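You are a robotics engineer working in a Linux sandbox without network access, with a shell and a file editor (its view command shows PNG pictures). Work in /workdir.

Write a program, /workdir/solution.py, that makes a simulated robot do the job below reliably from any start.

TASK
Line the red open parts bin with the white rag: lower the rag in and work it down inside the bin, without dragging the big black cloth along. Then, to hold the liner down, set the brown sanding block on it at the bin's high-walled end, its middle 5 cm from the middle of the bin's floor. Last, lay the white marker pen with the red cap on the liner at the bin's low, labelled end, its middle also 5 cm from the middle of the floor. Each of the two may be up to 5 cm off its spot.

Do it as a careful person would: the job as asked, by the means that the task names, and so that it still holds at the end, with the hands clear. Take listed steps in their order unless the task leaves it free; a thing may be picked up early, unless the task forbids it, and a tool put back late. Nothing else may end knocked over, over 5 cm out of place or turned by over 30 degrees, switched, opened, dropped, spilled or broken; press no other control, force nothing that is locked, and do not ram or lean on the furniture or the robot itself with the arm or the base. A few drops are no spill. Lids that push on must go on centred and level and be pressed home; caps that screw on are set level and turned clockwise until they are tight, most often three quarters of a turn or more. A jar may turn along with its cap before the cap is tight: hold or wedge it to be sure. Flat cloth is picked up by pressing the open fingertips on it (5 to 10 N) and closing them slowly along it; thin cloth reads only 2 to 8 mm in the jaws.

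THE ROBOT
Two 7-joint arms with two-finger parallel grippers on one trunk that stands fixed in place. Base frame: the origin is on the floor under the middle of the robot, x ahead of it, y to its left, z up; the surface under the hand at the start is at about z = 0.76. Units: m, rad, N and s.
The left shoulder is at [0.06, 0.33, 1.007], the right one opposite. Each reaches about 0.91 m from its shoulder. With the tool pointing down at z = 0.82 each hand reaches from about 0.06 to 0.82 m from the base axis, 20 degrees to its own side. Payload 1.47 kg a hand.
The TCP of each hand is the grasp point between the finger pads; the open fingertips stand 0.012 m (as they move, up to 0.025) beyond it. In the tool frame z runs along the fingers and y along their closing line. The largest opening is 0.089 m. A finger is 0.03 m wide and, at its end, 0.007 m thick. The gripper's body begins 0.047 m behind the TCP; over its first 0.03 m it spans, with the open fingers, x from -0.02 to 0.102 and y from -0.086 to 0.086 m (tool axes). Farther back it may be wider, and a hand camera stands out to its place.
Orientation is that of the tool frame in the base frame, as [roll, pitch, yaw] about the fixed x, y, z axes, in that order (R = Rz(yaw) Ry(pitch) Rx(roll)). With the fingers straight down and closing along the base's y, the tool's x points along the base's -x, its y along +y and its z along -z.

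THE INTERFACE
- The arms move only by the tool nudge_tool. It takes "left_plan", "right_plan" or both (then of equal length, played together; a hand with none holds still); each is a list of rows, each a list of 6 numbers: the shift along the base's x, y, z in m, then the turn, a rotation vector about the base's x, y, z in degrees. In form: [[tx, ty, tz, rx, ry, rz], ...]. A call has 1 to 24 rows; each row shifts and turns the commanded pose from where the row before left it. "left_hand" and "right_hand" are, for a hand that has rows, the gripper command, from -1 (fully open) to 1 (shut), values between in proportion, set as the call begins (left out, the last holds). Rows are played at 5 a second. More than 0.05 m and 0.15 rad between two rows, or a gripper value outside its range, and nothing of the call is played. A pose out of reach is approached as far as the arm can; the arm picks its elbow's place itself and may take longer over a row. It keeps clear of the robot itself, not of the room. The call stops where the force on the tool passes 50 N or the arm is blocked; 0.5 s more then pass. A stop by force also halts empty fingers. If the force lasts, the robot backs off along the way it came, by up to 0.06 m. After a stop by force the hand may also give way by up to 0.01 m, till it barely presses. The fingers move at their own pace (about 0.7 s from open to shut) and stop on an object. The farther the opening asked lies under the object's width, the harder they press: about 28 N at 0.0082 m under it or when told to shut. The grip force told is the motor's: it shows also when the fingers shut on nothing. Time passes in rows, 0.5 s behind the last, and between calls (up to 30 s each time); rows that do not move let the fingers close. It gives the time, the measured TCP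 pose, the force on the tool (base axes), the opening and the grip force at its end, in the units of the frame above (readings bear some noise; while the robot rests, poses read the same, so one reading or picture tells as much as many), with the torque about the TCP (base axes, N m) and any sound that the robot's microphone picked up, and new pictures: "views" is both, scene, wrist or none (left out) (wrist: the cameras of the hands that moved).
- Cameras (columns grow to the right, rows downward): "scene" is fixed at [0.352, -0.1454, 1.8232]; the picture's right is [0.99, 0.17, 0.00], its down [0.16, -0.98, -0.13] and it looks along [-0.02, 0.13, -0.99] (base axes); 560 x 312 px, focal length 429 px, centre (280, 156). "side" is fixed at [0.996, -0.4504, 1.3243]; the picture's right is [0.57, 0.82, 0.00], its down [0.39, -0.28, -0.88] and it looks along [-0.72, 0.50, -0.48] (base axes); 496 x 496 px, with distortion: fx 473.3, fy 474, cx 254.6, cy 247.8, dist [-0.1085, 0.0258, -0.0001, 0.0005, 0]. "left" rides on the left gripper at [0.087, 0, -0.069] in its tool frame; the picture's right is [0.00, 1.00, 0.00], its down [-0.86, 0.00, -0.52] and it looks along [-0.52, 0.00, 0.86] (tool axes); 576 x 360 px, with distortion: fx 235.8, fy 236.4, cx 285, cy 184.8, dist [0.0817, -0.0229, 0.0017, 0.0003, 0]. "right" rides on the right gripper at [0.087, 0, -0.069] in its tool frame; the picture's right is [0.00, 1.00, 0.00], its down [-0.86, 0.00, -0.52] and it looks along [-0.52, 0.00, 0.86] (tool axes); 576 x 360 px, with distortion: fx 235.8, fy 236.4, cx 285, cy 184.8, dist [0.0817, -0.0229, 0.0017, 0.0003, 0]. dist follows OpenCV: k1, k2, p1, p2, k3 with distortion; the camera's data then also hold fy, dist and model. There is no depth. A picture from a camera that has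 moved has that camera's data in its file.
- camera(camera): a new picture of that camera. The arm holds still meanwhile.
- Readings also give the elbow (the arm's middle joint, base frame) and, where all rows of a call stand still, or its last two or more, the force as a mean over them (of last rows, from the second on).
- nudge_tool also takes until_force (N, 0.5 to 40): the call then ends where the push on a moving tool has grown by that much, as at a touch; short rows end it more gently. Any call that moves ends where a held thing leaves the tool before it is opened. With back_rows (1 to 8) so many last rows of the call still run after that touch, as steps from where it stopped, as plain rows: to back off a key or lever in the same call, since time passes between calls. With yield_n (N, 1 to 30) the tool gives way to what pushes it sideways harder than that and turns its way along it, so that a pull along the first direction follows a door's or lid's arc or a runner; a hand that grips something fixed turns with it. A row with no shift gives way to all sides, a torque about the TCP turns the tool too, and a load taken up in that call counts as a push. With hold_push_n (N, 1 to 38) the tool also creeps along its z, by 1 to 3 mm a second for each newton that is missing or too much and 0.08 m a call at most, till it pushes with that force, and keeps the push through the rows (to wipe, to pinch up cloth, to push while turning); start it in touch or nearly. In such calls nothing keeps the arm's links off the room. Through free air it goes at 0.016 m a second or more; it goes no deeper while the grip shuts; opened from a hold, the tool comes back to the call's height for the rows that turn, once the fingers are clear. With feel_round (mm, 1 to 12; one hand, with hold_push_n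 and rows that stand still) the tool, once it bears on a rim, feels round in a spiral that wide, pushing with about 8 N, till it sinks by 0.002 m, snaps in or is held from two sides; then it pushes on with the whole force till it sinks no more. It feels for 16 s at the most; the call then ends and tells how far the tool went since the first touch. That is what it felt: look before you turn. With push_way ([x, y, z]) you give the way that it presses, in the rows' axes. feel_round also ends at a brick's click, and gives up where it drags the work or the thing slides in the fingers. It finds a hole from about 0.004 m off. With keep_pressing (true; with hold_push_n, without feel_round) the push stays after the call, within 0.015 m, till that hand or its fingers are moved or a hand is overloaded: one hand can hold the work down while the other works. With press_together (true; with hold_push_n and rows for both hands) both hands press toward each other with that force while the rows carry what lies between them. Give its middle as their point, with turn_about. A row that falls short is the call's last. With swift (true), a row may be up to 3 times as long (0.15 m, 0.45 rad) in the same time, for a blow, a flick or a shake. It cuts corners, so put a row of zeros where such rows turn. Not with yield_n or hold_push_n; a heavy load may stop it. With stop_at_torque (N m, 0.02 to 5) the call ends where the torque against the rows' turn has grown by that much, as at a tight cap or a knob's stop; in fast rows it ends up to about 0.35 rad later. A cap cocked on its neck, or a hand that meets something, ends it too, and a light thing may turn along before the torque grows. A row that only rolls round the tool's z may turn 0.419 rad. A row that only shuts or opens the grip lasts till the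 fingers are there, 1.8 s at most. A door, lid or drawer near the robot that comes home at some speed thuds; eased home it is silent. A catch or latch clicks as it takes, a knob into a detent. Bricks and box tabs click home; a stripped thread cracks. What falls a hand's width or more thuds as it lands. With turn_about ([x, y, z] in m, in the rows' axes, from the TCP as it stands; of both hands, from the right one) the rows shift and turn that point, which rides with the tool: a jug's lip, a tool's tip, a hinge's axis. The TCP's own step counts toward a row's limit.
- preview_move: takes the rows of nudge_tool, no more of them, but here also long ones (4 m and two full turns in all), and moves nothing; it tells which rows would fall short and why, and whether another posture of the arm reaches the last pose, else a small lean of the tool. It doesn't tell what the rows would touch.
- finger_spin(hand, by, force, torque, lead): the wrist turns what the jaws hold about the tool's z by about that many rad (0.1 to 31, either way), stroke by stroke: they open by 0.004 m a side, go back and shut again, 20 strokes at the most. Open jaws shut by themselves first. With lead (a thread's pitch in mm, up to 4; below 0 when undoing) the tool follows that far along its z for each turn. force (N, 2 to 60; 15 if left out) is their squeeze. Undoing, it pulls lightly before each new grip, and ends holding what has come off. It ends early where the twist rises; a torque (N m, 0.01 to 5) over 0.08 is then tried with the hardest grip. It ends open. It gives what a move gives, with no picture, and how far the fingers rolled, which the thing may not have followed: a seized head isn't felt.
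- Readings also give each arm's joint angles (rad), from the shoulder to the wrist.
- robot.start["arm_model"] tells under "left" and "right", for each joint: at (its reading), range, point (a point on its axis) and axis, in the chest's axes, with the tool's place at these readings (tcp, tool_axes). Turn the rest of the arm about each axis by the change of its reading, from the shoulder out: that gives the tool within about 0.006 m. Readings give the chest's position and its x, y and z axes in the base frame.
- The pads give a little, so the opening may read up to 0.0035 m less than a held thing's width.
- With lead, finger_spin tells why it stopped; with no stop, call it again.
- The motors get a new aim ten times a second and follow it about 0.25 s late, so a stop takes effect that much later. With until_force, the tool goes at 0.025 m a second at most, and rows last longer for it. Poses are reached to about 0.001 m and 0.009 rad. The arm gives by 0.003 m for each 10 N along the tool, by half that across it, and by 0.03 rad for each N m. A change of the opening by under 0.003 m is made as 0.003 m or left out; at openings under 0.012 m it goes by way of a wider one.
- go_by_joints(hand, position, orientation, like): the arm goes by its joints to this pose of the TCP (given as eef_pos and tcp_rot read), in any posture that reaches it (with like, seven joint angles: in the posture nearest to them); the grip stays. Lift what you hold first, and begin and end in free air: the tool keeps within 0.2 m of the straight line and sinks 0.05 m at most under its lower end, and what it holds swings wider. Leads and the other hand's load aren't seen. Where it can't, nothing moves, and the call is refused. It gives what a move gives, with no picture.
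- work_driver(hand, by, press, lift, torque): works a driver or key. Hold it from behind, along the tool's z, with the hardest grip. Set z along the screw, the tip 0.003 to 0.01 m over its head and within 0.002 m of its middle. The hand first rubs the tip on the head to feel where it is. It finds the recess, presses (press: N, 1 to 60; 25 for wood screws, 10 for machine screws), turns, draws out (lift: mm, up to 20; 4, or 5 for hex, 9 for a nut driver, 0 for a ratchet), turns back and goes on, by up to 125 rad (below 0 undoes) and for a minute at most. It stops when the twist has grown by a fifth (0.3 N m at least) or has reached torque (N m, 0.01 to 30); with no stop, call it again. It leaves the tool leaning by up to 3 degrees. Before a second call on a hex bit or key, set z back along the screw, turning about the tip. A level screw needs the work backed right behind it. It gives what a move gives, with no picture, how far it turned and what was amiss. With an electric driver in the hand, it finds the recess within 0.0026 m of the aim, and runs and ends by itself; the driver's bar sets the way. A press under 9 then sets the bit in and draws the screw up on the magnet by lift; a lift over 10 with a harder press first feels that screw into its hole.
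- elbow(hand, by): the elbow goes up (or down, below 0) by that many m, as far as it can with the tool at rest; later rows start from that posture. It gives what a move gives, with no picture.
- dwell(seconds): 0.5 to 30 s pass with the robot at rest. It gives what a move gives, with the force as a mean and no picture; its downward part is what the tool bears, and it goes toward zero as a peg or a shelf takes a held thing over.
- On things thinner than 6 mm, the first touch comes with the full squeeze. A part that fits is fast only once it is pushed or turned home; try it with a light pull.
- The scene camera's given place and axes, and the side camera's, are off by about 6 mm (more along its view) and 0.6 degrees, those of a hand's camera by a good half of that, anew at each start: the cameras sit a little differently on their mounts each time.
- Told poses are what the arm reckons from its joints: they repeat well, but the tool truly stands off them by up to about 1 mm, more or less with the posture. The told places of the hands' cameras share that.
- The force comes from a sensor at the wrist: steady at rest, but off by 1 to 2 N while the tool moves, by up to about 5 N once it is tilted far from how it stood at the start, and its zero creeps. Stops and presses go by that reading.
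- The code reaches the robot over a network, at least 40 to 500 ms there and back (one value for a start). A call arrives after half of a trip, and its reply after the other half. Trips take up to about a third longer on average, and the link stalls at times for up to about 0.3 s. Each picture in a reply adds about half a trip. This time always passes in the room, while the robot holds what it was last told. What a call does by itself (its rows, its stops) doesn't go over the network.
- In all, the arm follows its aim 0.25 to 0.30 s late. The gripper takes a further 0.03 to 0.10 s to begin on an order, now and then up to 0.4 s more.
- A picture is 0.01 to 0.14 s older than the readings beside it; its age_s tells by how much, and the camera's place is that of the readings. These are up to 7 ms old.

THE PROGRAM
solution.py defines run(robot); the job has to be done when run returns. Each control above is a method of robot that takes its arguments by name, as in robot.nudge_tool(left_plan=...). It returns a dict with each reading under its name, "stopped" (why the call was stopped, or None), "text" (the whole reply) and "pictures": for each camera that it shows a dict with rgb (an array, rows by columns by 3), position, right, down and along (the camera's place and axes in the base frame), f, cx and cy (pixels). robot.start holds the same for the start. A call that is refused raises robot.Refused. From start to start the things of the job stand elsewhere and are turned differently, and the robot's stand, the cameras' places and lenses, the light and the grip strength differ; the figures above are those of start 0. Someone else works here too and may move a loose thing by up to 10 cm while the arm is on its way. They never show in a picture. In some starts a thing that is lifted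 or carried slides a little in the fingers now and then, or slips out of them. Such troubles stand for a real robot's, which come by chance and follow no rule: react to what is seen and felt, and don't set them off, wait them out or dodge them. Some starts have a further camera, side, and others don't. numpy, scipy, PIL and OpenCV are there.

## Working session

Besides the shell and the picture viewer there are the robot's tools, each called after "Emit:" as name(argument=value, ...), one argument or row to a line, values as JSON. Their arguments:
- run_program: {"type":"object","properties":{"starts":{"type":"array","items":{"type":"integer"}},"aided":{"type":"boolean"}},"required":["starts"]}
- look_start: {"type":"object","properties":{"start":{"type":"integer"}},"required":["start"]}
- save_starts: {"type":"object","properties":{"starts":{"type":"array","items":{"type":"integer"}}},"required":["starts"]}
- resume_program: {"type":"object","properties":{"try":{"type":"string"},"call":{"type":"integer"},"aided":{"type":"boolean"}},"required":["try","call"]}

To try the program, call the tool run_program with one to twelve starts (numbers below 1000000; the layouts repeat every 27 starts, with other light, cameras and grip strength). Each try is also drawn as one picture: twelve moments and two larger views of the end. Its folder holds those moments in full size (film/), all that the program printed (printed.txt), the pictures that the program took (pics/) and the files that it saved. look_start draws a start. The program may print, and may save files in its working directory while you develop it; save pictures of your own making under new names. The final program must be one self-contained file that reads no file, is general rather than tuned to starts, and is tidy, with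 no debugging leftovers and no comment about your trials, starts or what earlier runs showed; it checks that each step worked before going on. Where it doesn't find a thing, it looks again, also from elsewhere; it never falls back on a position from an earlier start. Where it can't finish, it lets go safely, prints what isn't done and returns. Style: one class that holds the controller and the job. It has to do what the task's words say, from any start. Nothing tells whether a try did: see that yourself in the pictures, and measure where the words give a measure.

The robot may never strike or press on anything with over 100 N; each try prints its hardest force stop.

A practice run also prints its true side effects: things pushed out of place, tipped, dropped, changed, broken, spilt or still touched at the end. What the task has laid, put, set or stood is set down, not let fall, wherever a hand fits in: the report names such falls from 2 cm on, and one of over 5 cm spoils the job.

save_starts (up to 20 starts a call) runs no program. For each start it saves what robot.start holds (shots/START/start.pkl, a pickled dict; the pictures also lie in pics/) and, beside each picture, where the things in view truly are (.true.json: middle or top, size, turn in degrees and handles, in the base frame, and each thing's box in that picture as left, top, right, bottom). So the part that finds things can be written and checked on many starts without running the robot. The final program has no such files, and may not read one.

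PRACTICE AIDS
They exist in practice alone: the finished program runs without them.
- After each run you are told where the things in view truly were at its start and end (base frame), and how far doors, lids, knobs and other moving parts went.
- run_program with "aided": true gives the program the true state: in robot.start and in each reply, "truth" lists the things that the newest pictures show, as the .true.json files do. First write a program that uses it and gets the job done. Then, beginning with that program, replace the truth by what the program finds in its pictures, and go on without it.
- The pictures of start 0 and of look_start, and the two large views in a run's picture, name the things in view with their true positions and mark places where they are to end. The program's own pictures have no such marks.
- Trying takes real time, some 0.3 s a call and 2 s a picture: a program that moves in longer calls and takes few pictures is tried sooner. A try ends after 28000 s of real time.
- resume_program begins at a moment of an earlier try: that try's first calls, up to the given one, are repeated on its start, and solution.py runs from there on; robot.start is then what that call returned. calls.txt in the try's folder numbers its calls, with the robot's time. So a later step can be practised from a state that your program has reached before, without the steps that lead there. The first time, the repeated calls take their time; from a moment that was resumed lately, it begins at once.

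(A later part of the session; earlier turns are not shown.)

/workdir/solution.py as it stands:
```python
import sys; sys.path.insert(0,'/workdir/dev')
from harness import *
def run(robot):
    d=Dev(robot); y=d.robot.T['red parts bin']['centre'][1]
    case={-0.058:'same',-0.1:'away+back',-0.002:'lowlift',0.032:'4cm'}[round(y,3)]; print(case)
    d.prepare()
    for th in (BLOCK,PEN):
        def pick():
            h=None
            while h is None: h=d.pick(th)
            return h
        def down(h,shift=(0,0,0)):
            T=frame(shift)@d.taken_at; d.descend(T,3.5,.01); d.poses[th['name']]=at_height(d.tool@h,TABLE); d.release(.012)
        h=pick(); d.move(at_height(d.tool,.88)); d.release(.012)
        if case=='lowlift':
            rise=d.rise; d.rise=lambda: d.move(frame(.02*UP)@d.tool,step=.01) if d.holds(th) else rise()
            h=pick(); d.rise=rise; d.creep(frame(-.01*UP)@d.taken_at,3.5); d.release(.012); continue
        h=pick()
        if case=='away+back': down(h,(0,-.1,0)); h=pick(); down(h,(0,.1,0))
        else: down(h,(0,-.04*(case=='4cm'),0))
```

```bash
cd /workdir; sed -n 400,760p dev/prog.py
```

```text
            "white": (1 - np.maximum(view["red"], view["brown"])) * mask}


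# ---------------------------------------------------------------- the rag

def blobs(mask):
    count, labels = cv2.connectedComponents(mask.astype(np.uint8))
    return [labels == label for label in range(1, count)]


def cells_from(mask):
    """How many cells each cell lies outside the mask, below 0 inside it."""
    outside, inside = (cv2.distanceTransform(part.astype(np.uint8), cv2.DIST_L2, 5)
                       for part in (~mask, mask))
    return np.minimum(outside, sum(mask.shape)) - inside


def locate_rag(view, middle, half):
    """The rag on the table, if all of it is in sight, else None.

    Gives its centre, its sharpest corner, its points, and for each of those how deep it lies in
    the rag and how far from the black cloth, whose hidden edge is taken to run straight.
    """
    cell = 0.003
    ground = level_grid(middle, half, TABLE + 0.004, cell)
    r, g, b = cv2.split(sample(view, view["rgb"], ground))
    seen = sample(view, view["seen"], ground) > 0.99
    light = np.minimum(g, b) * seen * (r < 1.25 * b)
    pale = (light > max(0.62 * np.percentile(light, 99.5), 110)).astype(np.uint8)
    cut_off = cv2.dilate(np.pad(~seen[1:-1, 1:-1], 1, constant_values=1).astype(np.uint8), square(5))
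    found = []
    for core in blobs(cv2.morphologyEx(pale, cv2.MORPH_OPEN, square(9))):
        whole = cv2.dilate(core.astype(np.uint8), square(25)) * pale
        whole = max(blobs(cv2.morphologyEx(whole, cv2.MORPH_OPEN, square(3))), key=np.sum)
        if 0.007 < whole.sum() * cell ** 2 < 0.06 and not cut_off[whole].any():
            found.append(whole)
    if not found:
        return None
    rag = max(found, key=np.sum)
    points, outside = ground[rag], cells_from(rag) * cell
    corners = points[cv2.convexHull(points[:, :2].astype(np.float32), returnPoints=False)[:, 0]]
    tip = min(corners, key=lambda corner: np.sum(np.linalg.norm(points - corner, axis=1) < 0.08))
    tint = cv2.blur((b - r) / (b + r + 1), (3, 3))
    black = (tint > np.median(tint[rag])) & seen & (pale == 0) & (outside > 0.008) & (outside < 0.04)
    black = cv2.morphologyEx(black.astype(np.uint8), cv2.MORPH_OPEN, square(5))
    if black.any():
        paint(black, np.argwhere(black)[:, ::-1])
    return {"centre": points.mean(axis=0), "tip": tip, "points": points, "depth": -outside[rag],
            "bare": cells_from(black > 0)[rag] * cell}


def liner_in(view, pose):
    """Points on the bin's floor, whether the rag covers each, and points where it crosses the rim."""
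    floor = level_grid((0, 0), 0.105, FLOOR - TABLE, 0.006).reshape(-1, 3) + (0.003, 0.003, 0)
    floor = floor[np.abs(floor[:, 0]) < 0.062]
    floor = floor[sample(view, view["seen"], carried(pose, floor)) > 0.5]
    x, y = HALF_WIDTH - 0.003, HALF_LENGTH - 0.003
    rim = np.vstack([strand([(-x, -y, RIM), (-x, y, RIM), (x, y, RIM), (x, -y, RIM)], 0.004),
                     strand([(-0.055, -y, LOW_RIM), (0.055, -y, LOW_RIM)], 0.004)])
    red = sample(view, view["red"], carried(pose, floor))
    crossing = sample(view, cv2.erode(view["white"] * view["seen"], square(3)), carried(pose, rim))
    return floor, red < 0.5, rim[crossing > 0.3]


# ---------------------------------------------------------------- the controller and the job

class BinLiner:
    """Does the job, with one hand at a time. A step that can't be finished raises RuntimeError."""

    def __init__(self, robot):
        self.robot = robot
        self.state = robot.start
        self.hand = "left"
        self.camera_offsets = {}
        self.view = None
        self.poses = {}
        self.rag_centre = None
        self.taken_at = None

    # -- readings

    @property
    def tool(self):
        pose = frame(self.state[self.hand + "_eef_pos"])
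        pose[:3, :3] = Rotation.from_euler("xyz", self.state[self.hand + "_tcp_rot"]).as_matrix()
        return pose

    @property
    def gap(self):
        return self.state[self.hand + "_finger_gap"]

    @property
    def bin(self):
        return self.poses.get(BIN["name"])

    def outward(self, point):
        """The heading from the shoulder to the point: the middle of the wrist's range there."""
        return bearing(point - SHOULDER[self.hand])

    def twist(self, tool):
        """How far the wrist is turned from the middle of its range in this pose."""
        return wrap(hand_angles(tool)[0] - self.outward(tool[:3, 3]))

    # -- motion

    def play(self, poses, gap=None, **options):
        """Takes the tool through the poses while the fingers go to the gap.

        False if it was stopped or fell short.
        """
        if gap is not None:
            options[self.hand + "_hand"] = float(np.clip(1 - 2 * gap / OPEN, -1, 1))
        poses = [self.tool] + poses
        for first in range(0, len(poses) - 1, 24):
            part = poses[first:first + 25]
            options[self.hand + "_plan"] = [step_between(*pair) for pair in zip(part, part[1:])]
            self.state = self.robot.nudge_tool(**options)
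            rest = np.abs(step_between(self.tool, part[-1]))
            if self.state["stopped"] or rest[:3].max() > 0.012 or rest[3:].max() > 5:
                return False
        return True

    def way(self, goals, step, turn):
        """Poses on the way through the goals. The wrist turns the way that keeps it in range."""
        point, angles, poses = self.tool[:3, 3], hand_angles(self.tool), []
        wrist = np.degrees(self.state[self.hand + "_joint angles"][6])
        expected = self.outward(point) + wrist * np.sign(SHOULDER[self.hand][1])
        angles[0] = expected + wrap(angles[0] - expected)
        for goal in goals:
            end = hand_angles(goal)
            end[0] = self.outward(goal[:3, 3]) + self.twist(goal)
            count = 1 + int(max(np.linalg.norm(goal[:3, 3] - point) / step,
                                np.abs(end - angles).sum() / turn))
            for share in np.arange(1, count + 1) / count:
                poses.append(hand_pose(point + share * (goal[:3, 3] - point),
                                       *(angles + share * (end - angles))))
            point, angles = goal[:3, 3], end
        return poses

    def move(self, *goals, step=0.04, gap=None):
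        return self.play(self.way(goals, step, 8.0) + [goals[-1]], gap)

    def creep(self, goal, force):
        """Goes slowly toward the goal. False if the tool met that force on the way."""
        return self.play(self.way([goal], 0.0075, 2.0), until_force=force)

    def grip(self, gap, **options):
        self.play([self.tool] * 2, gap, **options)

    def above(self, tool):
        """The pose over this one in which the hand clears everything on the table."""
        return self.within_reach(at_height(tool, max(tool[2, 3], CLEAR)))

    def rise(self):
        return self.tool[2, 3] > CLEAR - 0.01 or self.move(self.above(self.tool), step=0.02)

    def route(self, goal):
        """Waypoints over everything on the table to the goal, each within the arm's reach."""
        start = [self.above(self.tool)] if self.tool[2, 3] < CLEAR - 0.01 else []
        return [self.above(pose) for pose in self.way(start + [goal], 0.2, 40.0)[:-1]] + [goal]

    def travel(self, goal, gap=None, step=0.04):
        return self.rise() and self.move(*self.route(goal), step=step, gap=gap)

    def descend(self, tool, force, beyond=0.0, gap=None):
        """Comes down gently on the pose, or beyond it till a touch. Gives how far above it ends."""
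        over = self.above(tool)
        if np.abs(self.tool - over).max() > 0.001 or gap is not None:
            if not self.travel(over, gap, 0.03):
                return np.inf
        self.creep(frame(-beyond * UP) @ tool, force)
        return self.tool[2, 3] - tool[2, 3]

    def reaches(self, goal):
        poses = [self.tool] + self.route(self.above(goal) if goal[2, 3] < CLEAR else goal) + [goal]
        plan = {self.hand + "_plan": [step_between(*pair) for pair in zip(poses, poses[1:])]}
        return "fall short" not in self.robot.preview_move(**plan)["text"]

    def within_reach(self, tool):
        """The pose, tilted outward about the fingertips as far as the arm's length demands."""
        tips = carried(tool, finger_reach(SHUT) * UP)
        hinge = np.cross(direction(self.outward(tips)), UP)
        for angle in range(0, 45, 2):
            tilt = np.eye(4)
            tilt[:3, :3] = Rotation.from_rotvec(angle * hinge, True).as_matrix()
            tilted = frame(tips) @ tilt @ frame(-tips) @ tool
            shoulder = carried(np.linalg.inv(tilted), SHOULDER[self.hand])
            if np.hypot(np.hypot(*shoulder[:2]) - 0.076, shoulder[2] + 0.247) < 0.625:
                break
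        return tilted

    def best(self, options):
        """The best of the options (merit, tool pose, ...) that the arm reaches from above."""
        def cost(option):
            return 2e-4 * max(abs(self.twist(option[1])) - 120, 0) - option[0]

        failed = []
        for option in sorted(options, key=cost):
            angles = hand_angles(option[1])
            if abs(self.twist(option[1])) > 168 or any(
                    np.abs(wrap(angles - other)).max() < 9 for other in failed):
                continue
            if self.reaches(option[1]):
                return option
            failed.append(angles)
        return None

    def release(self, by):
        self.taken_at = None
        self.grip(self.gap + by)
        self.rise()

    def park(self):
        """Moves the hand out of the way. What it still holds goes back where it was taken."""
        if self.taken_at is not None and self.gap > 0.0008:
            self.descend(self.taken_at, 3.5, 0.01)
            self.release(0.012)
        self.taken_at = None
        side = np.sign(SHOULDER[self.hand][1])
        self.travel(hand_pose((0.32, 0.52 * side, 1.12), 0.0, LEAN), OPEN)

    def change_hands(self):
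        self.park()
        self.hand = "left" if self.hand == "right" else "right"

    def use_hand_for(self, point):
        """Changes hands if the other one is clearly nearer to the point."""
        distances = {hand: np.linalg.norm(point - shoulder) for hand, shoulder in SHOULDER.items()}
        if distances[self.hand] > min(distances.values()) + 0.1:
            self.change_hands()
            if self.bin is not None and self.hand not in self.camera_offsets:
                self.calibrate()

    # -- looking

    def look(self, camera=None):
        """A new view from a fixed camera or, if none is named, from the working hand."""
        picture = self.robot.camera(camera=camera or self.hand)["pictures"][camera or self.hand]
        if camera:
            self.view = make_view(picture)
        else:
            offset = self.tool[:3, :3] @ self.camera_offsets.get(self.hand, np.zeros(3))
            self.view = make_view(picture, offset, self.tool, self.gap)
        return self.view

    def look_at(self, point, distance, heading=None, leans=(LEAN, 35, 50)):
        """A view of the point from that far away, with the open fingers beside it."""
        anchor = CAMERA + distance * np.array([-np.sin(0.33), 0.0, np.cos(0.33)])
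        ahead = self.outward(point)
        turn = self.twist(self.tool) if heading is None else wrap(heading - ahead)
        for lean, share in itertools.product(leans, (1, 0.6, 0)):
            pose = hand_pose(point, ahead + share * np.clip(turn, -135, 135), lean, anchor=anchor)
            if self.reaches(pose):
                self.travel(pose, OPEN)
                break
        return self.look()

    def searching_views(self):
        """One view of the work place after another, each with the middle of what it shows."""
        middle = np.array([0.5, 0.0, TABLE])
        yield self.look(), middle
        for camera in ("scene", "side"):
            if camera in self.robot.start["pictures"]:
                yield self.look(camera), middle
        for x, y in ((0.4, 0.0), (0.7, 0.0), (0.7, -0.3), (0.35, -0.35), (0.35, 0.3), (0.25, 0.0)):
            point = np.array([x, y, TABLE])
            self.use_hand_for(point)
            yield self.look_at(point, 0.5), point

    def in_bin(self, point):
        x, y, _ = carried(np.linalg.inv(self.bin), point)
        return abs(x) < HALF_WIDTH and abs(y) < HALF_LENGTH

    def spot(self, view, thing, middle, half):
        """Finds the block or the pen around the middle of the view and keeps its pose in mind."""
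        inside = self.in_bin(middle)
        pose = locate(by_the_bin(view, self.bin, inside), thing,
                      (*middle[:2], FLOOR if inside else TABLE), half)
        if pose is not None:
            self.poses[thing["name"]] = pose
        return pose

    def bin_stayed(self):
        """Measures the bin anew in the last view. False if it isn't seen where it was."""
        before = self.bin
        pose = locate(self.view, BIN, before[:3, 3], 0.25, before)
        if pose is None:
            return False
        self.poses[BIN["name"]] = pose
        return apart(pose, before) < 0.015 and pose[:3, 0] @ before[:3, 0] > 0.99

    def find_bin(self):
        """Finds the bin and measures its pose from straight above."""
        known = [self.bin] if self.bin is not None else []
        sought = (locate(view, BIN, middle, 0.5) for view, middle in self.searching_views())
        for guess in itertools.chain(known, sought):
            for _ in range(3):
                if guess is None:
                    break
                pose = locate(self.look_at(guess[:3, 3], 0.39), BIN, guess[:3, 3], 0.25, self.bin)
                if pose is not None and apart(pose, guess) < 0.03:
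                    self.poses[BIN["name"]] = pose
                    return
                guess = pose
        raise RuntimeError("the red bin is nowhere to be seen")

    def calibrate(self):
        """Learns from two opposite views of the bin how far off the hand's camera sits."""
        point, sights = self.bin[:3, 3], []
        first = 90 if self.twist(self.tool) > 0 else -90
        for turn in (first, -first):
            view = self.look_at(point, 0.36, self.outward(point) + turn)
            sights.append((self.tool, locate(view, BIN, point, 0.25, self.bin)))
        (tool, pose), (other_tool, other_pose) = sights
        self.camera_offsets[self.hand] = np.zeros(3)
        if pose is not None and other_pose is not None and apart(pose, other_pose) < 0.03:
            axes = frame(yaw=hand_angles(tool)[0]) - frame(yaw=hand_angles(other_tool)[0])
            error = np.linalg.lstsq(axes[:2, :2], (pose - other_pose)[:2, 3], rcond=None)[0]
            if np.linalg.norm(error) < 0.015:
                self.camera_offsets[self.hand] = hand_pose((0, 0, 0), 0, LEAN)[:2, :3].T @ error
        self.look()
        if not self.bin_stayed():
            self.find_bin()

    def find(self, thing):
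        """Finds the block or the pen and measures its pose from straight above."""
        known = [self.poses[thing["name"]]] if thing["name"] in self.poses else []
        sought = (self.spot(view, thing, *region) for view, middle in self.searching_views()
                  for region in ((middle + 0.3 * direction(0) * self.in_bin(middle), 0.6),
                                 (self.bin[:3, 3], 0.15)))
        for guess in itertools.chain(known, sought):
            for _ in range(3):
                if guess is None:
                    break
                self.use_hand_for(guess[:3, 3])
                self.look_at(guess[:3, 3], 0.35)
                self.bin_stayed()
                pose = self.spot(self.view, thing, guess[:3, 3], 0.2)
                if pose is not None and apart(pose, guess) < 0.04:
                    return pose
                guess = pose
        raise RuntimeError(f"the {thing['name']} is nowhere to be seen")

    def find_rag(self):
        """Finds the rag on the table and measures it from above."""
        known = [self.rag_centre] if self.rag_centre is not None else []
        sought = (locate_rag(view, middle, 0.6) for view, middle in self.searching_views())
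        for guess in itertools.chain(known, (rag["centre"] for rag in sought if rag)):
            self.use_hand_for(guess)
            for distance, turn in ((0.42, 0), (0.5, 0), (0.42, 90), (0.42, -90)):
                view = self.look_at(guess, distance, self.outward(guess) + turn, (30, 45))
                rag = locate_rag(view, guess, 0.36)
                if rag:
                    self.rag_centre = rag["centre"]
                    return rag
        raise RuntimeError("the white rag is nowhere to be seen")

    def obstacles(self, point, but=None):
        """What a hand that works at the point has to keep clear of."""
        others = [solid(thing, self.poses[thing["name"]]) for thing in (BLOCK, PEN)
                  if thing is not but and thing["name"] in self.poses]
```

```bash
cd /workdir; sed -n 760,1100p dev/prog.py; cat dev/harness.py; cat dev/vw.py
```

```text
                  if thing is not but and thing["name"] in self.poses]
        return others + (bin_walls(self.bin) if self.in_bin(point) else [solid(BIN, self.bin)])

    # -- the rag

    def press(self, point, shift=(0, 0, 0), force=3.0, but=None):
        """Presses the closed fingertips down at the point and draws them along by the shift."""
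        obstacles, gripper = self.obstacles(point, but), hand_points(TOGETHER)
        present, options = hand_angles(self.tool)[0], []
        for turn, lean in itertools.product(range(0, 360, 15), (0, 10, LEAN)):
            heading = bearing(self.bin[:3, 0]) + turn
            corner = (-0.016 if lean else 0.0, 0.0, finger_reach(TOGETHER))
            tool = self.within_reach(hand_pose(point, heading, lean, anchor=corner))
            room = min(clearance(carried(tool, gripper) + end, obstacles) for end in (0, shift))
            if room > 0.002:
                effort = 1e-4 * lean + 1e-5 * abs(wrap(heading - present))
                options.append((min(room, 0.015) - effort, tool))
        plan = self.best(options)
        if plan is not None and self.descend(plan[1], force, 0.015, TOGETHER) < 0.02 and any(shift):
            poses = [self.tool] * 2 + self.way([frame(shift) @ self.tool], 0.006, 2.0)
            self.play(poses, hold_push_n=force, push_way=[0, 0, -1])
        self.rise()

    def slide_rag(self, rag, along, needed):
        """Slides the rag sideways off the black cloth, pressing where it lies on the bare bench."""
        points, across = rag["points"], np.cross(UP, along)
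        across = across * np.sign(np.cov(points @ across, rag["bare"])[0, 1])
        usable = (rag["depth"] > 0.014) & (np.abs((points - rag["centre"]) @ along + 0.06) < 0.012)
        if usable.any():
            self.press(points[usable][np.argmax(rag["bare"][usable])], needed * across, 4.0)

    def holds_rag(self):
        return 0.0008 < self.gap < 0.02

    def lift_rag(self, may_slide):
        """One try to lift the rag by its sharpest corner.

        Gives the side (90 or -90) on which the camera then stands from the rag, or None.
        """
        rag = self.find_rag()
        axis = bearing(rag["centre"] - rag["tip"])
        point = rag["tip"] + PINCH_DEPTH * direction(axis)
        bare = rag["bare"][np.argmin(np.linalg.norm(rag["points"] - point, axis=1))]
        if bare < 0.027 and may_slide:
            self.slide_rag(rag, direction(axis), min(0.056 - bare, 0.08))
            return None
        options = []
        for side, roll in itertools.product((90, -90), (0, 6, -6)):
            tool = self.within_reach(tips_at(point, PINCH_GAP, axis + side, 0, roll))
            room = clearance(carried(tool, hand_points(PINCH_GAP)), self.obstacles(point))
            strain = max(abs(self.twist(self.laying_pose(place, side))) for place in LAYING_PATH)
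            if room > 0.002:
                merit = min(room, 0.008) - 1e-3 * abs(roll) - 3e-4 * max(strain - 110, 0)
                options.append((merit, tool, side))
        plan = self.best(options)
        if plan is None:
            raise RuntimeError("there is no room to take hold of the rag")
        _, tool, side = plan
        if self.descend(tool, 4.0, 0.02, PINCH_GAP) > 0.012:
            return None
        self.grip(PINCH_GAP, hold_push_n=5.0)
        self.grip(SHUT, hold_push_n=5.0)
        self.move(at_height(self.tool, self.tool[2, 3] + 0.015), step=0.005)
        free = self.creep(at_height(self.tool, self.tool[2, 3] + 0.06), 2.5)
        if free and self.holds_rag():
            top = TABLE + LAYING_PATH[0][2] + finger_reach(SHUT)
            self.travel(self.above(at_height(tool, top)), step=0.02)
            if self.holds_rag():
                self.taken_at = tool
                return side
        elif self.holds_rag():
            self.creep(tool, 3.0)
        self.grip(PINCH_GAP)
        return None

    def laying_pose(self, place, side):
        heading = bearing(self.bin[:3, 1]) + side
        return self.within_reach(tips_at(carried(self.bin, place), SHUT, heading))

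    def lay_rag(self, side):
        """Lays the hanging rag out in the bin, underside up."""
        for _ in range(3):
            self.travel(self.laying_pose(LAYING_PATH[0], side), step=0.03)
            self.look()
            if not self.holds_rag() or self.bin_stayed():
                break
        if self.holds_rag():
            self.move(*[self.laying_pose(place, side) for place in LAYING_PATH[1:-1]], step=0.015)
        if self.holds_rag():
            self.creep(self.laying_pose(LAYING_PATH[-1], side), 5.0)
        self.rag_centre = at_height(self.tool, TABLE)[:3, 3]
        self.release(0.016)

    def work_rag_down(self):
        """Spreads the rag, tucks it in and presses it down. False if it isn't in the bin."""
        spreads, pressed = 2, False
        for _ in range(10):
            self.find_bin()
            floor, lined, crossing = liner_in(self.view, self.bin)
            if lined.mean() < 0.2:
                return False
            spread = 2.2 * (floor * ~lined[:, None]).mean(axis=0) * (1, 1, 0)
            if len(crossing) > 2:
                shift, spreads = -0.6 * crossing.mean(axis=0) * (1, 1, 0), 0
            elif spreads and np.linalg.norm(spread) > 0.012:
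                shift, spreads = spread, spreads - 1
            elif pressed:
                return True
            else:
                for thing in (PEN, BLOCK):
                    self.press(carried(self.bin, (0, thing["spot"], FLOOR - TABLE)))
                pressed = True
                continue
            shift = np.clip(shift, (-0.02, -0.06, 0), (0.02, 0.06, 0))
            start = floor[lined][np.argmin(np.linalg.norm(floor[lined] + shift / 2, axis=1))]
            self.press(carried(self.bin, start), self.bin[:3, :3] @ shift)
            pressed = False
        print("A part of the rag still hangs over the bin's rim.")
        return True

    def line_bin(self):
        for attempt in range(8):
            side = self.lift_rag(may_slide=attempt % 4 < 3)
            if side is not None:
                self.lay_rag(side)
                if self.work_rag_down():
                    return
        raise RuntimeError("the rag won't come into the bin")

    # -- the block and the pen

    def holds(self, thing):
        return abs(self.gap - thing["size"][1]) < 0.008

    def in_fingers(self, thing, held):
        """The thing's pose in the tool frame as the last view shows it, starting from held."""
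        pose = settle(self.view, thing, self.tool @ held, LENGTHWISE)
        return np.linalg.inv(self.tool) @ pose

    def grasps(self, thing, pose, hazards):
        """The clear ways to take the thing: (merit, tool pose, opening, its pose in the tool)."""
        obstacles = self.obstacles(pose[:3, 3], thing) + hazards
        (ahead, height), width = thing["hold"], thing["size"][1]
        options = []
        for end, (gap, sidestep, roll) in itertools.product((0, 180), thing["jaws"]):
            heading = bearing(pose[:3, 0]) + end
            point = pose[:3, 3] + ahead * direction(heading) + height * UP
            aside = sidestep * direction(heading + 90) + gap / 2 * abs(direction(roll)[1]) * UP
            tool = tips_at(point + aside, width, heading, LEAN, roll)
            room = clearance(carried(tool, hand_points(gap)), obstacles)
            if room > 0.001:
                merit = min(room, 0.012) + 0.2 * gap - 0.5 * abs(sidestep) - 3e-4 * abs(roll)
                held = np.linalg.inv(tips_at(point, width, heading, LEAN)) @ pose
                options.append((merit, tool, gap, held))
        return options

    def make_room(self, thing, pose, hazards):
        """Draws the thing to the nearest place where the fingers fit round it."""
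        for distance, angle in itertools.product((0.02, 0.035, 0.05, 0.07), range(0, 360, 30)):
            shift = distance * direction(angle)
            if self.in_bin(pose[:3, 3] + shift) == self.in_bin(pose[:3, 3]) and any(
                    option[0] > 0.01 + 0.2 * option[2]
                    for option in self.grasps(thing, frame(shift) @ pose, hazards)):
                self.press(pose[:3, 3] + thing["size"][2] * UP, shift, but=thing)
                return
        raise RuntimeError(f"there is no room to take hold of the {thing['name']}")

    def pick(self, thing):
        """One try to lift the thing. Gives its pose in the tool frame, or None."""
        pose = self.find(thing)
        hazards = sander(self.view, pose[:3, 3])
        plan = self.best(self.grasps(thing, pose, hazards))
        if plan is None:
            self.make_room(thing, pose, hazards)
            return None
        self.travel(self.above(plan[1]), plan[2])
        before, pose = pose, self.spot(self.look(), thing, pose[:3, 3], 0.2)
        if pose is None or apart(pose, before) > 0.015:
            return None
        same_end = [option for option in self.grasps(thing, pose, hazards)
                    if option[1][:3, 0] @ plan[1][:3, 0] > 0]
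        _, tool, gap, held = max(same_end, key=lambda option: option[0], default=plan)
        if self.descend(tool, 4.0, gap=gap) > 0.008:
            return None
        self.grip(SHUT)
        if self.holds(thing):
            self.look()
            if np.linalg.norm((self.in_fingers(thing, held) - held)[:3, 3]) < 0.012:
                self.rise()
                if self.holds(thing):
                    self.taken_at = tool
                    return held
        self.grip(gap)
        return None

    def plan_setting(self, thing, held, margin):
        """(merit, tool pose, the thing's pose) for setting the thing down by its spot.

        The gripper only fits between the walls when it stands about diagonally to them.
        """
        obstacles = self.obstacles(self.bin[:3, 3], thing)
        gripper = hand_points(self.gap + thing["release"])
        outline = strand(box(-thing["size"] / 2, thing["size"] / 2) * (1, 1, 0))
        options = []
        for turn, slant, x, back in itertools.product(
                (0, 180), (38, 43, 48, 132, 137, 142), (-0.008, -0.004, 0, 0.004, 0.008),
                (-0.005, 0.0, 0.005, 0.01, 0.015, 0.02, 0.03)):
            y = thing["spot"] - back * np.sign(thing["spot"])
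            pose = self.bin @ frame((x, y, FLOOR - TABLE), turn + slant)
            tool = pose @ np.linalg.inv(held)
            room = min(clearance(carried(tool, gripper), obstacles),
                       clearance(carried(pose, outline), obstacles) + 0.002)
            if room > 0:
                effort = 0.15 * np.hypot(x, back) + 1e-5 * abs(self.twist(tool) - self.twist(self.tool))
                options.append((min(room, margin) - effort, tool, pose))
        plan = self.best(options)
        if plan is None:
            raise RuntimeError(f"there is no room in the bin for the {thing['name']}")
        return plan

    def set_down(self, thing, held):
        """Sets the held thing down on its spot in the bin. False if it left the fingers."""
        margin, measured = 0.01, False
        for _ in range(10):
            _, tool, pose = self.plan_setting(thing, held, margin)
            if not measured:
                self.travel(self.above(tool), step=0.03)
                if not self.holds(thing):
                    return False
                self.look()
                measured, held = self.bin_stayed(), self.in_fingers(thing, held)
                continue
            height = self.descend(tool, 3.5, 0.015)
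            if not self.holds(thing):
                return False
            if height < 0.025:
                self.poses[thing["name"]] = pose
                self.release(thing["release"])
                return True
            margin, measured = margin + 0.004, False
        raise RuntimeError(f"the {thing['name']} doesn't go down into the bin")

    def off_spot(self, thing):
        """How far the thing lies from its spot in the bin, or None if it isn't seen there."""
        for distance in (0.33, 0.39):
            self.look_at(carried(self.bin, (0, thing["spot"], 0)), distance)
            self.bin_stayed()
            spot = self.bin @ frame((0, thing["spot"], 0))
            pose = self.spot(self.view, thing, spot[:3, 3], 0.18)
            if pose is not None:
                return apart(pose, spot)
        return None

    def put_in(self, thing):
        for _ in range(10):
            held = self.pick(thing)
            if held is None:
                continue
            if not self.set_down(thing, held):
                self.poses[thing["name"]] = at_height(self.tool @ held, TABLE)
                continue
            off = self.off_spot(thing)
            if off is None or off < 0.04:
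                print(f"The {thing['name']} is set down on its spot.")
                return
        raise RuntimeError(f"the {thing['name']} won't stay on its spot")

    # -- the job

    def prepare(self):
        self.change_hands()
        self.find_bin()
        self.calibrate()

    def run(self):
        steps = [("finding the bin", self.prepare), ("lining the bin", self.line_bin),
                 ("setting the block on the liner", lambda: self.put_in(BLOCK)),
                 ("laying the pen on the liner", lambda: self.put_in(PEN))]
        try:
            while steps:
                steps[0][1]()
                steps.pop(0)
        except (RuntimeError, self.robot.Refused) as trouble:
            print(f"Stopped, as {trouble}. Not done: {', '.join(name for name, _ in steps)}.")
        self.park()


def run(robot):
    BinLiner(robot).run()
"""dev harness: logs the program's estimates against the truth (aided runs only)"""
import sys,time,pickle,os; sys.path.insert(0,'/workdir/dev')
import prog
from prog import *
NAMES={'red bin':'red parts bin','sanding block':'sanding block','marker pen':'marker pen'}
def log(*a): print(*a,file=open('log.txt','a'))
class Spy:
    def __init__(s,r): s._r=r; s.start=r.start; s.Refused=r.Refused; s.T={t['name']:t for t in r.start.get('truth',[])}; s.fresh=set(); s.n=0; s.t=0; s.t0=time.time()
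    def __getattr__(s,k):
        f=getattr(s._r,k)
        def g(**kw):
            out=f(**kw); s.n+=k!='preview_move'; s.t=out.get('time_s',s.t)
            if k=='nudge_tool':
                h='left' if 'left_plan' in kw else 'right'
                log(f"#{s.n} t={s.t:.1f}/{time.time()-s.t0:.0f} {h[0]} n={len(kw[h+'_plan'])}",*[f'{a[:5]}={b:.2f}' for a,b in kw.items() if isinstance(b,float)],np.round(out[h+'_eef_pos'],3).tolist(),'F',out[h+'_contact_force'],'gap',out[h+'_finger_gap'],'J7',round(out[h+'_joint angles'][6],1),(out['stopped'] or '')[:80].replace('stopped in','STOP').replace('the force on the tool changed','force'))
            if out.get('truth'):
                s.fresh={t['name'] for t in out['truth']}
                for t in out['truth']:
                    o=s.T.get(t['name'])
                    if o and 'centre' in t and t['name'] in NAMES.values() and np.linalg.norm(np.subtract(o['centre'],t['centre']))>0.008: log('  truth',t['name'],o['centre'],o.get('yaw'),'->',t['centre'],t.get('yaw'),t.get('tilt'))
                    s.T[t['name']]=t
            if k=='preview_move' and 'fall short' in out['text']: log('  preview:',out['text'][:200].replace('\n',' '))
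            if k=='camera': s.pic=out['pictures'][kw['camera']]
            return out
        return g
class Dev(BinLiner):
    def __init__(s,r):
        super().__init__(Spy(r)); L,R,N=prog.locate,prog.locate_rag,prog.liner_in
        def locate(view,thing,*a):
            P=L(view,thing,*a)
            log(f'  #{s.robot.n} see',thing['name'],None if P is None else f"{np.round(P[:3,3],3)} {s.err(thing,P)} {np.round(match(view,thing,P),2)}"); return P
        def locate_rag(*a):
            g=R(*a); t=s.robot.T.get('white rag')
            log(f'  #{s.robot.n} see rag',g and (np.round(g['tip'],3),np.round(g['centre'],3),round(len(g['points'])*9e-6,3),t and t['own_corners'][0])); return g
        def liner_in(v,P):
            f,l,c=N(v,P); t=s.robot.T.get('white rag'); I=np.linalg.inv(P)
            log(f'  #{s.robot.n} liner',round(l.mean(),2),np.round(2.2*(f*~l[:,None]).mean(0)[:2],3),len(c),np.round(c.mean(0),3) if len(c) else '',t and np.round(carried(I,[t['centre']]+t['own_corners']),3).tolist(),t and t['top_z']); return f,l,c
        prog.locate,prog.locate_rag,prog.liner_in=locate,locate_rag,liner_in
    def look(s,camera=None):
        v=super().look(camera); os.makedirs('views',exist_ok=True)
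        pickle.dump(dict(pic=s.robot.pic,camera=camera,tool=s.tool,gap=s.gap,offset=np.array(s.robot.pic['position'])-v['position'],bin=s.bin,truth=dict(s.robot.T),fresh=s.robot.fresh),open(f'view{s.robot.n:03d}.pkl','wb')); return v
    def err(s,thing,P):
        t=s.robot.T.get(NAMES[thing['name']])
        if t is None: return ''
        e=(carried(P,(0,0,thing['size'][2]/2))-t['centre'])*1000; dy=wrap(bearing(P[:3,0])-t['yaw'])
        if thing is BLOCK: dy=wrap(2*dy)/2
        return f"err {np.round(e,1)} {dy:.1f} tilt {t['tilt']}"+('' if t['name'] in s.robot.fresh else ' (stale)')
    def in_fingers(s,thing,held):
        H=super().in_fingers(thing,held)
        log('  in_fingers',s.err(thing,s.tool@held),'->',s.err(thing,s.tool@H)); return H
    def calibrate(s): super().calibrate(); log('  calib',s.hand,np.round(s.camera_offsets[s.hand],4))
    def best(s,options):
        o=super().best(options)
        log('  best',len(options),None if o is None else f"{o[0]:.4f} {np.round(hand_angles(o[1]))} tw {s.twist(o[1]):.0f}"); return o
    def press(s,point,shift=(0,0,0),*a,**k):
        log('  press',np.round(point,3),np.round(shift,3)); return super().press(point,shift,*a,**k)
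"""helpers for the harness's pickled views"""
import sys,pickle,glob,os; sys.path.insert(0,'/workdir/dev')
import importlib,prog
from prog import *
NAMES={'red bin':'red parts bin','sanding block':'sanding block','marker pen':'marker pen'}
def loadv(f):
    d=pickle.load(open(f,'rb'))
    d['view']=make_view(d['pic']) if d['camera'] else make_view(d['pic'],d['offset'],d['tool'],d['gap'])
    return d
def tpose(d,thing):
    t=d['truth'][NAMES[thing['name']]]
    return frame(np.array(t['centre'])-thing['size'][2]/2*UP,t['yaw'])
def outline(im,v,pieces,pose,col):
    m=silhouette(v,pieces,pose); c,_=cv2.findContours(m,cv2.RETR_LIST,cv2.CHAIN_APPROX_NONE); cv2.drawContours(im,c,-1,col,1)
def cmap(v):
    m=np.zeros_like(v['rgb'])
    for k,c in (('red',(255,0,0)),('cork',(0,255,0)),('white',(200,200,200)),('blue',(0,0,255))): m+=v[k][...,None]*np.array(c,np.float32)
    return m.clip(0,255).astype(np.uint8)
def grid(ims,cols,out='/workdir/dev/m.png'):
    H=max(i.shape[0] for i in ims); W=max(i.shape[1] for i in ims)
    ims=[cv2.copyMakeBorder(np.ascontiguousarray(i),0,H-i.shape[0],0,W-i.shape[1],0) for i in ims]
    while len(ims)%cols: ims.append(0*ims[0])
    cv2.imwrite(out,np.vstack([np.hstack(ims[i:i+cols]) for i in range(0,len(ims),cols)])[:,:,::-1])
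def label(im,t): cv2.putText(im,t,(4,14),0,.45,(255,255,0),1); return im
def crop(v,im,point,half=0.16,size=360):
    c=project(v,point); z=(np.asarray(point)-v['position'])@v['axes'][:,2]; r=half*v['focal'][0]/z
    M=np.array([[size/2/r,0,size/2-c[0]*size/2/r],[0,size/2/r,size/2-c[1]*size/2/r]])
    return cv2.warpAffine(im,M,(size,size),flags=cv2.INTER_CUBIC)
if __name__=='__main__':
    cols=int(sys.argv[1]); ims=[]
    for f in sys.argv[2:]:
        d=loadv(f); v=d['view']; P=tpose(d,BIN)[:3,3]+0.05*UP
        a=label(crop(v,v['rgb'].clip(0,255).astype(np.uint8),P,.19),f[5:]); b=crop(v,cmap(v),P,.19)
        ims.append(np.vstack([a,b]))
    grid(ims,cols)
```

```bash
cd /workdir; du -sh runs/021_start10; ls runs/021_start10 | wc -l; head -c 9000 runs/021_start10/log.txt | tail -c 5000; ls runs/021_start10 | head -30
```

```text
4.2G	runs/021_start10
4881
 -0.2, 0.1] gap 0.0739 J7 -0.9 
#38 t=82.4/151 r n=10 [0.499, -0.494, 0.95] F [0.4, -0.2, -0.3] gap 0.0739 J7 -0.9 
#39 t=84.3/153 r n=4 right=-1.00 [0.434, -0.538, 1.015] F [0.4, 0.0, 0.1] gap 0.0888 J7 -0.9 
  #40 see red bin None
  #40 see sanding block [ 0.488 -0.502  0.76 ] err [-0.1 -1.1  0. ] 0.3 tilt 0 [1.   0.99 0.01]
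  best 8 0.0292 [35. 20.  0.] tw 56
#41 t=87.0/158 r n=4 right=-0.93 [0.5, -0.494, 0.95] F [0.0, 0.0, 0.5] gap 0.086 J7 -0.9 
  #42 see sanding block [ 0.487 -0.503  0.76 ] err [-0.9 -1.8  0. ] 0.3 tilt 0 [1.   0.98 0.01]
#43 t=88.6/160 r n=2 right=-0.93 [0.499, -0.494, 0.95] F [0.4, 0.1, 0.1] gap 0.086 J7 -0.9 
#44 t=96.0/169 r n=22 until=4.00 [0.499, -0.494, 0.786] F [0.0, -0.2, 0.3] gap 0.086 J7 -0.9 
#45 t=98.0/173 r n=2 right=1.00 [0.499, -0.494, 0.787] F [0.0, -0.1, 0.3] gap 0.0624 J7 -0.9 
  in_fingers err [-1.5 -1.8 -0.2] 0.4 tilt 0 -> err [-1.9 -2.  -0.2] 0.4 tilt 0
#47 t=101.1/181 r n=10 [0.499, -0.494, 0.951] F [0.8, -0.2, -0.5] gap 0.0624 J7 -1.0 
  truth sanding block [0.488, -0.501, 0.775] -145.0 -> [0.488, -0.501, 0.939] -145.0 0
#48 t=102.9/185 r n=5 [0.499, -0.394, 0.949] F [0.5, 0.3, -0.2] gap 0.0624 J7 -0.7 
  truth sanding block [0.488, -0.501, 0.939] -145.0 -> [0.488, -0.401, 0.937] -145.0 0
#49 t=110.5/202 r n=23 until=3.50 [0.499, -0.394, 0.787] F [-0.1, 0.0, 0.9] gap 0.0624 J7 -0.9 STOP row 23 (right hand): force by as much as was 
  truth sanding block [0.488, -0.401, 0.937] -145.0 -> [0.488, -0.401, 0.775] -145.0 0
#50 t=111.8/204 r n=2 right=-0.67 [0.499, -0.394, 0.787] F [0.3, 0.2, 0.2] gap 0.0739 J7 -0.9 
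#51 t=114.6/207 r n=10 [0.499, -0.394, 0.95] F [0.4, 0.6, 0.1] gap 0.0739 J7 -0.7 
  #52 see marker pen None
  #52 see marker pen None
  #53 see marker pen [0.414 0.146 0.76 ] err [-6.6  1.3  0. ] 0.0 tilt 0 [1.   0.68 0.  ]
#54 t=119.4/216 r n=9 right=-1.00 [0.32, -0.519, 1.12] F [0.5, 0.5, 0.0] gap 0.0888 J7 -0.3 
#55 t=124.6/222 l n=21 left_=-1.00 [0.499, -0.057, 1.026] F [0.3, 0.2, -0.2] gap 0.0888 J7 -1.9 
  #56 see red bin [ 0.454 -0.1    0.76 ] err [ 2.2 -0.1  0.5] -0.8 tilt 0 [0.96 0.98 0.06]
#57 t=131.4/234 l n=24 left_=-1.00 [0.408, -0.141, 1.026] F [0.4, 0.2, 0.1] gap 0.0888 J7 1.7 
#58 t=132.6/236 l n=2 left_=-1.00 [0.404, -0.145, 1.026] F [0.2, 0.3, -0.3] gap 0.0888 J7 1.8 
  #59 see red bin [ 0.449 -0.098  0.76 ] err [-3.4  2.4  0.5] -1.1 tilt 0 [0.95 0.98 0.05]
  #60 see red bin [ 0.452 -0.098  0.76 ] err [0.2 2.1 0.5] -1.4 tilt 0 [0.95 0.97 0.05]
  calib left [-0.0012 -0.0028 -0.0004]
#61 t=136.6/245 l n=7 left_=-1.00 [0.39, 0.086, 1.015] F [0.1, 0.0, -0.3] gap 0.0888 J7 2.1 
  #62 see red bin None
  #62 see marker pen [0.419 0.145 0.76 ] err [-1.7 -0.2  0. ] -0.3 tilt 0 [1.   0.81 0.01]
  best 8 0.0220 [-147.   20.    0.] tw -119
#63 t=143.4/256 l n=24 left_=-0.12 [0.408, 0.129, 0.962] F [0.4, 0.1, -0.1] gap 0.0501 J7 -0.8 
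#64 t=145.6/259 l n=7 left_=-0.12 [0.412, 0.14, 0.949] F [0.1, 0.1, -0.2] gap 0.0501 J7 -1.5 
  #65 see marker pen [0.419 0.143 0.76 ] err [-1.6 -2.   0. ] 0.1 tilt 0 [1.   0.79 0.  ]
#66 t=147.3/263 l n=2 left_=-0.12 [0.412, 0.138, 0.95] F [0.2, 0.3, -0.1] gap 0.0501 J7 -1.5 
#67 t=154.4/273 l n=22 until=4.00 [0.412, 0.138, 0.792] F [0.2, 0.2, -0.1] gap 0.0501 J7 -1.5 
#68 t=156.0/276 l n=2 left_=1.00 [0.412, 0.138, 0.792] F [0.5, -0.7, 1.8] gap 0.0179 J7 -1.5 
  in_fingers err [-0.6 -3.2  1.7] -2.9 tilt 4 -> err [ 0.2 -2.7  1.7] -2.9 tilt 4
#70 t=158.9/283 l n=9 [0.412, 0.138, 0.949] F [0.0, -0.1, -0.3] gap 0.0171 J7 -1.5 
  truth marker pen [0.42, 0.146, 0.769] -144.0 -> [0.42, 0.145, 0.926] -146.0 5
#71 t=160.2/285 l n=3 [0.411, 0.138, 0.88] F [0.2, 0.0, -0.3] gap 0.0171 J7 -1.5 
  truth marker pen [0.42, 0.145, 0.926] -146.0 -> [0.42, 0.145, 0.857] -146.0 5
#72 t=161.6/287 l n=2 left_=0.35 [0.412, 0.138, 0.88] F [0.1, -0.1, 0.0] gap 0.0288 J7 -1.5 
  truth marker pen [0.42, 0.145, 0.857] -146.0 -> [0.429, 0.149, 0.769] -149.0 18
#73 t=163.3/289 l n=5 [0.412, 0.138, 0.95] F [0.0, 0.0, -0.2] gap 0.0288 J7 -1.5 
#74 t=165.1/291 l n=4 left_=-1.00 [0.473, 0.179, 1.016] F [-0.1, 0.1, -0.1] gap 0.0885 J7 -1.6 
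  #75 see red bin None
  #75 see marker pen [0.427 0.147 0.76 ] err [-1.6 -2.1  0. ] 0.0 tilt 18 [1.   0.82 0.  ]
  best 8 0.0220 [31. 20.  0.] tw 56
#76 t=172.0/302 l n=24 left_=-0.12 [0.437, 0.153, 0.953] F [-0.1, 0.1, -0.4] gap 0.0496 J7 1.4 
#77 t=173.1/304 l n=2 left_=-0.12 [0.436, 0.153, 0.95] F [0.0, 0.2, -0.4] gap 0.0496 J7 1.5 
  #78 see marker pen [0.429 0.149 0.76 ] err [-0.2  0.2  0. ] -0.1 tilt 18 [1.  0.8 0. ]
#79 t=174.8/307 l n=2 left_=-0.12 [0.437, 0.153, 0.95] F [-0.1, 0.1, -0.3] gap 0.0496 J7 1.5 
#80 t=181.9/316 l n=22 until=4.00 [0.436, 0.154, 0.792] F [-0.3, 0.3, -0.4] gap 0.0496 J7 1.7 
#81 t=183.5/318 l n=2 left_=1.00 [0.436, 0.154, 0.792] F [-0.2, 0.4, -0.2] gap 0.0168 J7 1.7 
  in_fingers err [-0.7 -1.1  1. ] -0.2 tilt 17 -> err [ 1.  -0.1  1. ] -0.2 tilt 17
#83 t=186.4/323 l n=9 [0.436, 0.153, 0.95] F [-0.3, 0.2, -0.6] gap 0.0168 J7 1.5 
  truth marker pen [0.429, 0.15, 0.769] -149.0 -> [calls.txt
film
film.png
log.txt
pics
printed.txt
solution.py
view003.pkl
view005.pkl
view007.pkl
view010.pkl
view011.pkl
view012.pkl
view013.pkl
view015.pkl
view017.pkl
view021.pkl
view027.pkl
view029.pkl
view033.pkl
view040.pkl
view042.pkl
view046.pkl
view052.pkl
view053.pkl
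view056.pkl
view059.pkl
view060.pkl
view062.pkl
view065.pkl
```

```bash
cd /workdir; tail -c +9000 runs/021_start10/log.txt | head -c 4500; cd runs/021_start10; du -sh pics; ls view*.pkl | awk '{n=$0; gsub(/[^0-9]/,"",n); if (n+0>130) print $0}' | xargs rm; ls pics | awk -F_ '{if ($1+0>130) print "pics/"$0}' | xargs rm; du -sh .; ls | head -60
```

```text
[0.429, 0.15, 0.928] -149.0 17
#84 t=188.2/327 l n=5 [0.437, 0.054, 0.95] F [-0.1, 0.4, -0.6] gap 0.0168 J7 1.6 
  truth marker pen [0.429, 0.15, 0.928] -149.0 -> [0.429, 0.051, 0.928] -149.0 17
#85 t=190.7/331 l n=23 until=3.50 [0.437, 0.054, 0.913] F [-0.3, 0.3, -0.7] gap 0.0168 J7 1.6 STOP row 6 (left hand): force by as much as was as
  truth marker pen [0.429, 0.051, 0.928] -149.0 -> [0.429, 0.051, 0.891] -149.0 17
#86 t=192.1/333 l n=2 left_=0.35 [0.437, 0.054, 0.913] F [-0.2, 0.3, -0.5] gap 0.0288 J7 1.6 
  truth marker pen [0.429, 0.051, 0.891] -149.0 -> [0.427, 0.067, 0.768] -162.0 54
#87 t=193.5/335 l n=3 [0.437, 0.055, 0.95] F [-0.4, 0.4, -0.5] gap 0.0288 J7 1.6 
#88 t=195.2/337 l n=4 left_=-1.00 [0.373, 0.017, 1.016] F [-0.1, 0.2, -0.4] gap 0.0888 J7 1.7 
  #89 see red bin [ 0.448 -0.095  0.76 ] err [-4.3  5.2 -0.5] -1.4 tilt 0 [0.82 0.96 0.05]
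  #89 see marker pen [0.425 0.067 0.76 ] err [-2.4 -0.   1. ] 0.2 tilt 54 [1.   0.8  0.01]
  best 0 None
  press [0.425 0.067 0.778] [0.018 0.03  0.   ]
  best 8 0.0022 [-102.   20.    0.] tw -66
#90 t=201.4/348 l n=21 left_=0.91 [0.423, 0.06, 0.949] F [-0.1, 0.4, -0.2] gap 0.0045 J7 -0.9 
#91 t=208.3/357 l n=22 until=3.00 [0.423, 0.06, 0.805] F [-0.2, 0.2, -0.4] gap 0.0008 J7 -0.9 STOP row 22 (left hand): force by as much as was a
#92 t=210.7/361 l n=8 hold_=3.00 [0.441, 0.091, 0.802] F [-0.1, 0.2, -0.2] gap 0.0036 J7 -1.0 
  truth marker pen [0.427, 0.067, 0.768] -162.0 -> [0.439, 0.044, 0.77] -162.0 108
#93 t=213.2/365 l n=9 [0.441, 0.091, 0.95] F [-0.3, 0.4, -0.2] gap 0.0036 J7 -1.0 
#94 t=214.8/368 l n=3 left_=-1.00 [0.442, 0.129, 1.015] F [-0.2, 0.3, -0.1] gap 0.0888 J7 -1.1 
  #95 see red bin None
  #95 see marker pen [0.438 0.044 0.76 ] err [-0.9  0.1 -1. ] -0.4 tilt 108 [0.94 0.81 0.01]
  best 0 None
  press [0.438 0.044 0.778] [0.035 0.061 0.   ]
  best 0 None
#96 t=217.4/373 l n=3 left_=-1.00 [0.466, 0.103, 1.015] F [-0.3, 0.3, -0.1] gap 0.0888 J7 -1.2 
  #97 see red bin None
  #97 see marker pen [0.438 0.043 0.76 ] err [-1.3 -0.6 -1. ] -0.5 tilt 108 [0.9  0.76 0.01]
  best 0 None
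  press [0.438 0.043 0.778] [0.035 0.061 0.   ]
  best 0 None
#98 t=219.9/379 l n=3 left_=-1.00 [0.473, 0.097, 1.016] F [-0.2, 0.2, -0.2] gap 0.0888 J7 -1.4 
  #99 see red bin None
  #99 see marker pen [0.438 0.043 0.76 ] err [-0.9 -0.6 -1. ] 0.1 tilt 108 [0.89 0.78 0.01]
  best 0 None
  press [0.438 0.043 0.778] [0.035 0.061 0.   ]
  best 0 None
#100 t=222.8/383 l n=3 left_=-1.00 [0.481, 0.092, 1.014] F [0.2, 0.6, -0.1] gap 0.0888 J7 -1.5 
  #101 see red bin [ 0.449 -0.102  0.76 ] err [-2.7 -2.2 -0.5] -0.8 tilt 0 [0.62 0.99 0.1 ]
  #101 see marker pen [0.438 0.044 0.76 ] err [-0.7 -0.4 -1. ] -0.2 tilt 108 [0.95 0.82 0.02]
  best 0 None
  press [0.438 0.044 0.778] [0.025 0.043 0.   ]
  best 0 None
#102 t=225.9/389 l n=2 left_=-1.00 [0.487, 0.086, 1.015] F [-0.1, 0.3, -0.3] gap 0.0888 J7 -1.6 
  #103 see red bin [ 0.45 -0.1   0.76] err [-2.3 -0.2 -0.5] -0.8 tilt 0 [0.69 0.99 0.09]
  #103 see marker pen [0.437 0.043 0.76 ] err [-1.6 -0.9 -1. ] -0.8 tilt 108 [0.95 0.81 0.01]
  best 0 None
  press [0.437 0.043 0.778] [0.035 0.061 0.   ]
  best 0 None
#104 t=228.6/394 l n=2 left_=-1.00 [0.491, 0.079, 1.016] F [-0.2, 0.2, -0.3] gap 0.0888 J7 -1.7 
  #105 see red bin [ 0.449 -0.102  0.76 ] err [-2.7 -2.2 -0.5] -0.8 tilt 0 [0.73 0.99 0.1 ]
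  #105 see marker pen [0.437 0.043 0.76 ] err [-2.4 -1.2 -1. ] -0.3 tilt 108 [0.95 0.82 0.02]
  best 0 None
  press [0.437 0.043 0.778] [0.025 0.043 0.   ]
  best 0 None
#106 t=231.7/400 l n=2 left_=-1.00 [0.495, 0.072, 1.016] F [-0.1, 0.3, -0.3] gap 0.0888 J7 -1.8 
  #107 see red bin [ 0.45 -0.1   0.76] err [-2.3 -0.2 -0.5] -0.8 tilt 0 [0.79 0.99 0.09]
  #107 see marker pen [0.437 0.043 0.76 ] err [-1.7 -0.8 -1. ] -0.4 tilt 108 [0.94 0.82 0.01]
  best 0 None
  press [0.437 0.043 0.778] [0.   0.05 0.  ]
  best 0 None
#108 t=234.0/405 l n=2 left_=-1.00 [0.498, 0.065, 1.015] F [0.0, 0.4, -0.3] gap 0.0888 J7 -1.9 
  #109 see red bin [ 0.449 -0.101  0.76 ] err [-2.5 -1.2 -0.5] -0.8 tilt 0 [0.85 0.99 0.09]
  #109 see marker pen [0.438 0.043 0.76 ] err [-1.4 -0.8 -1. ] -0.7 tilt 108 [0.95 0.82 0.02]
  best 0 None
  press [0.438 0.043 0.778] [0.   0.05 0.  ]
  best 0 None
#110 t=236.5/410 l n=2 left_=-1.00 [0.5, 0.059, 1.016] F [-0.1, 0.3, -0.1] gap 0.0888 J7 -1.9 
  #111 see red bin [ 0.449 -0.101  0.76 ] err [-2.6 -1.5 -0.5] -0.5 tilt 0 [0.89 0.99 0.08]
  #111 see marker pen [0.437 0.043 0.76 ] err [-2.1 -0.6 -1. ] 0.1 tilt 108 [0.93 0.82 0.01]
  best 0 No1.3G	pics
42M	.
calls.txt
film
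film.png
log.txt
pics
printed.txt
solution.py
view003.pkl
view005.pkl
view007.pkl
view010.pkl
view011.pkl
view012.pkl
view013.pkl
view015.pkl
view017.pkl
view021.pkl
view027.pkl
view029.pkl
view033.pkl
view040.pkl
view042.pkl
view046.pkl
view052.pkl
view053.pkl
view056.pkl
view059.pkl
view060.pkl
view062.pkl
view065.pkl
view069.pkl
view075.pkl
view078.pkl
view082.pkl
view089.pkl
view095.pkl
view097.pkl
view099.pkl
view101.pkl
view103.pkl
view105.pkl
view107.pkl
view109.pkl
view111.pkl
view113.pkl
view115.pkl
view117.pkl
view119.pkl
view121.pkl
view123.pkl
view125.pkl
view127.pkl
view129.pkl
views
```

```bash
cd /workdir; cp dev/prog.py solution.py; cp dev/prog.py dev/prog_v2.py
```

```text
(no output)
```

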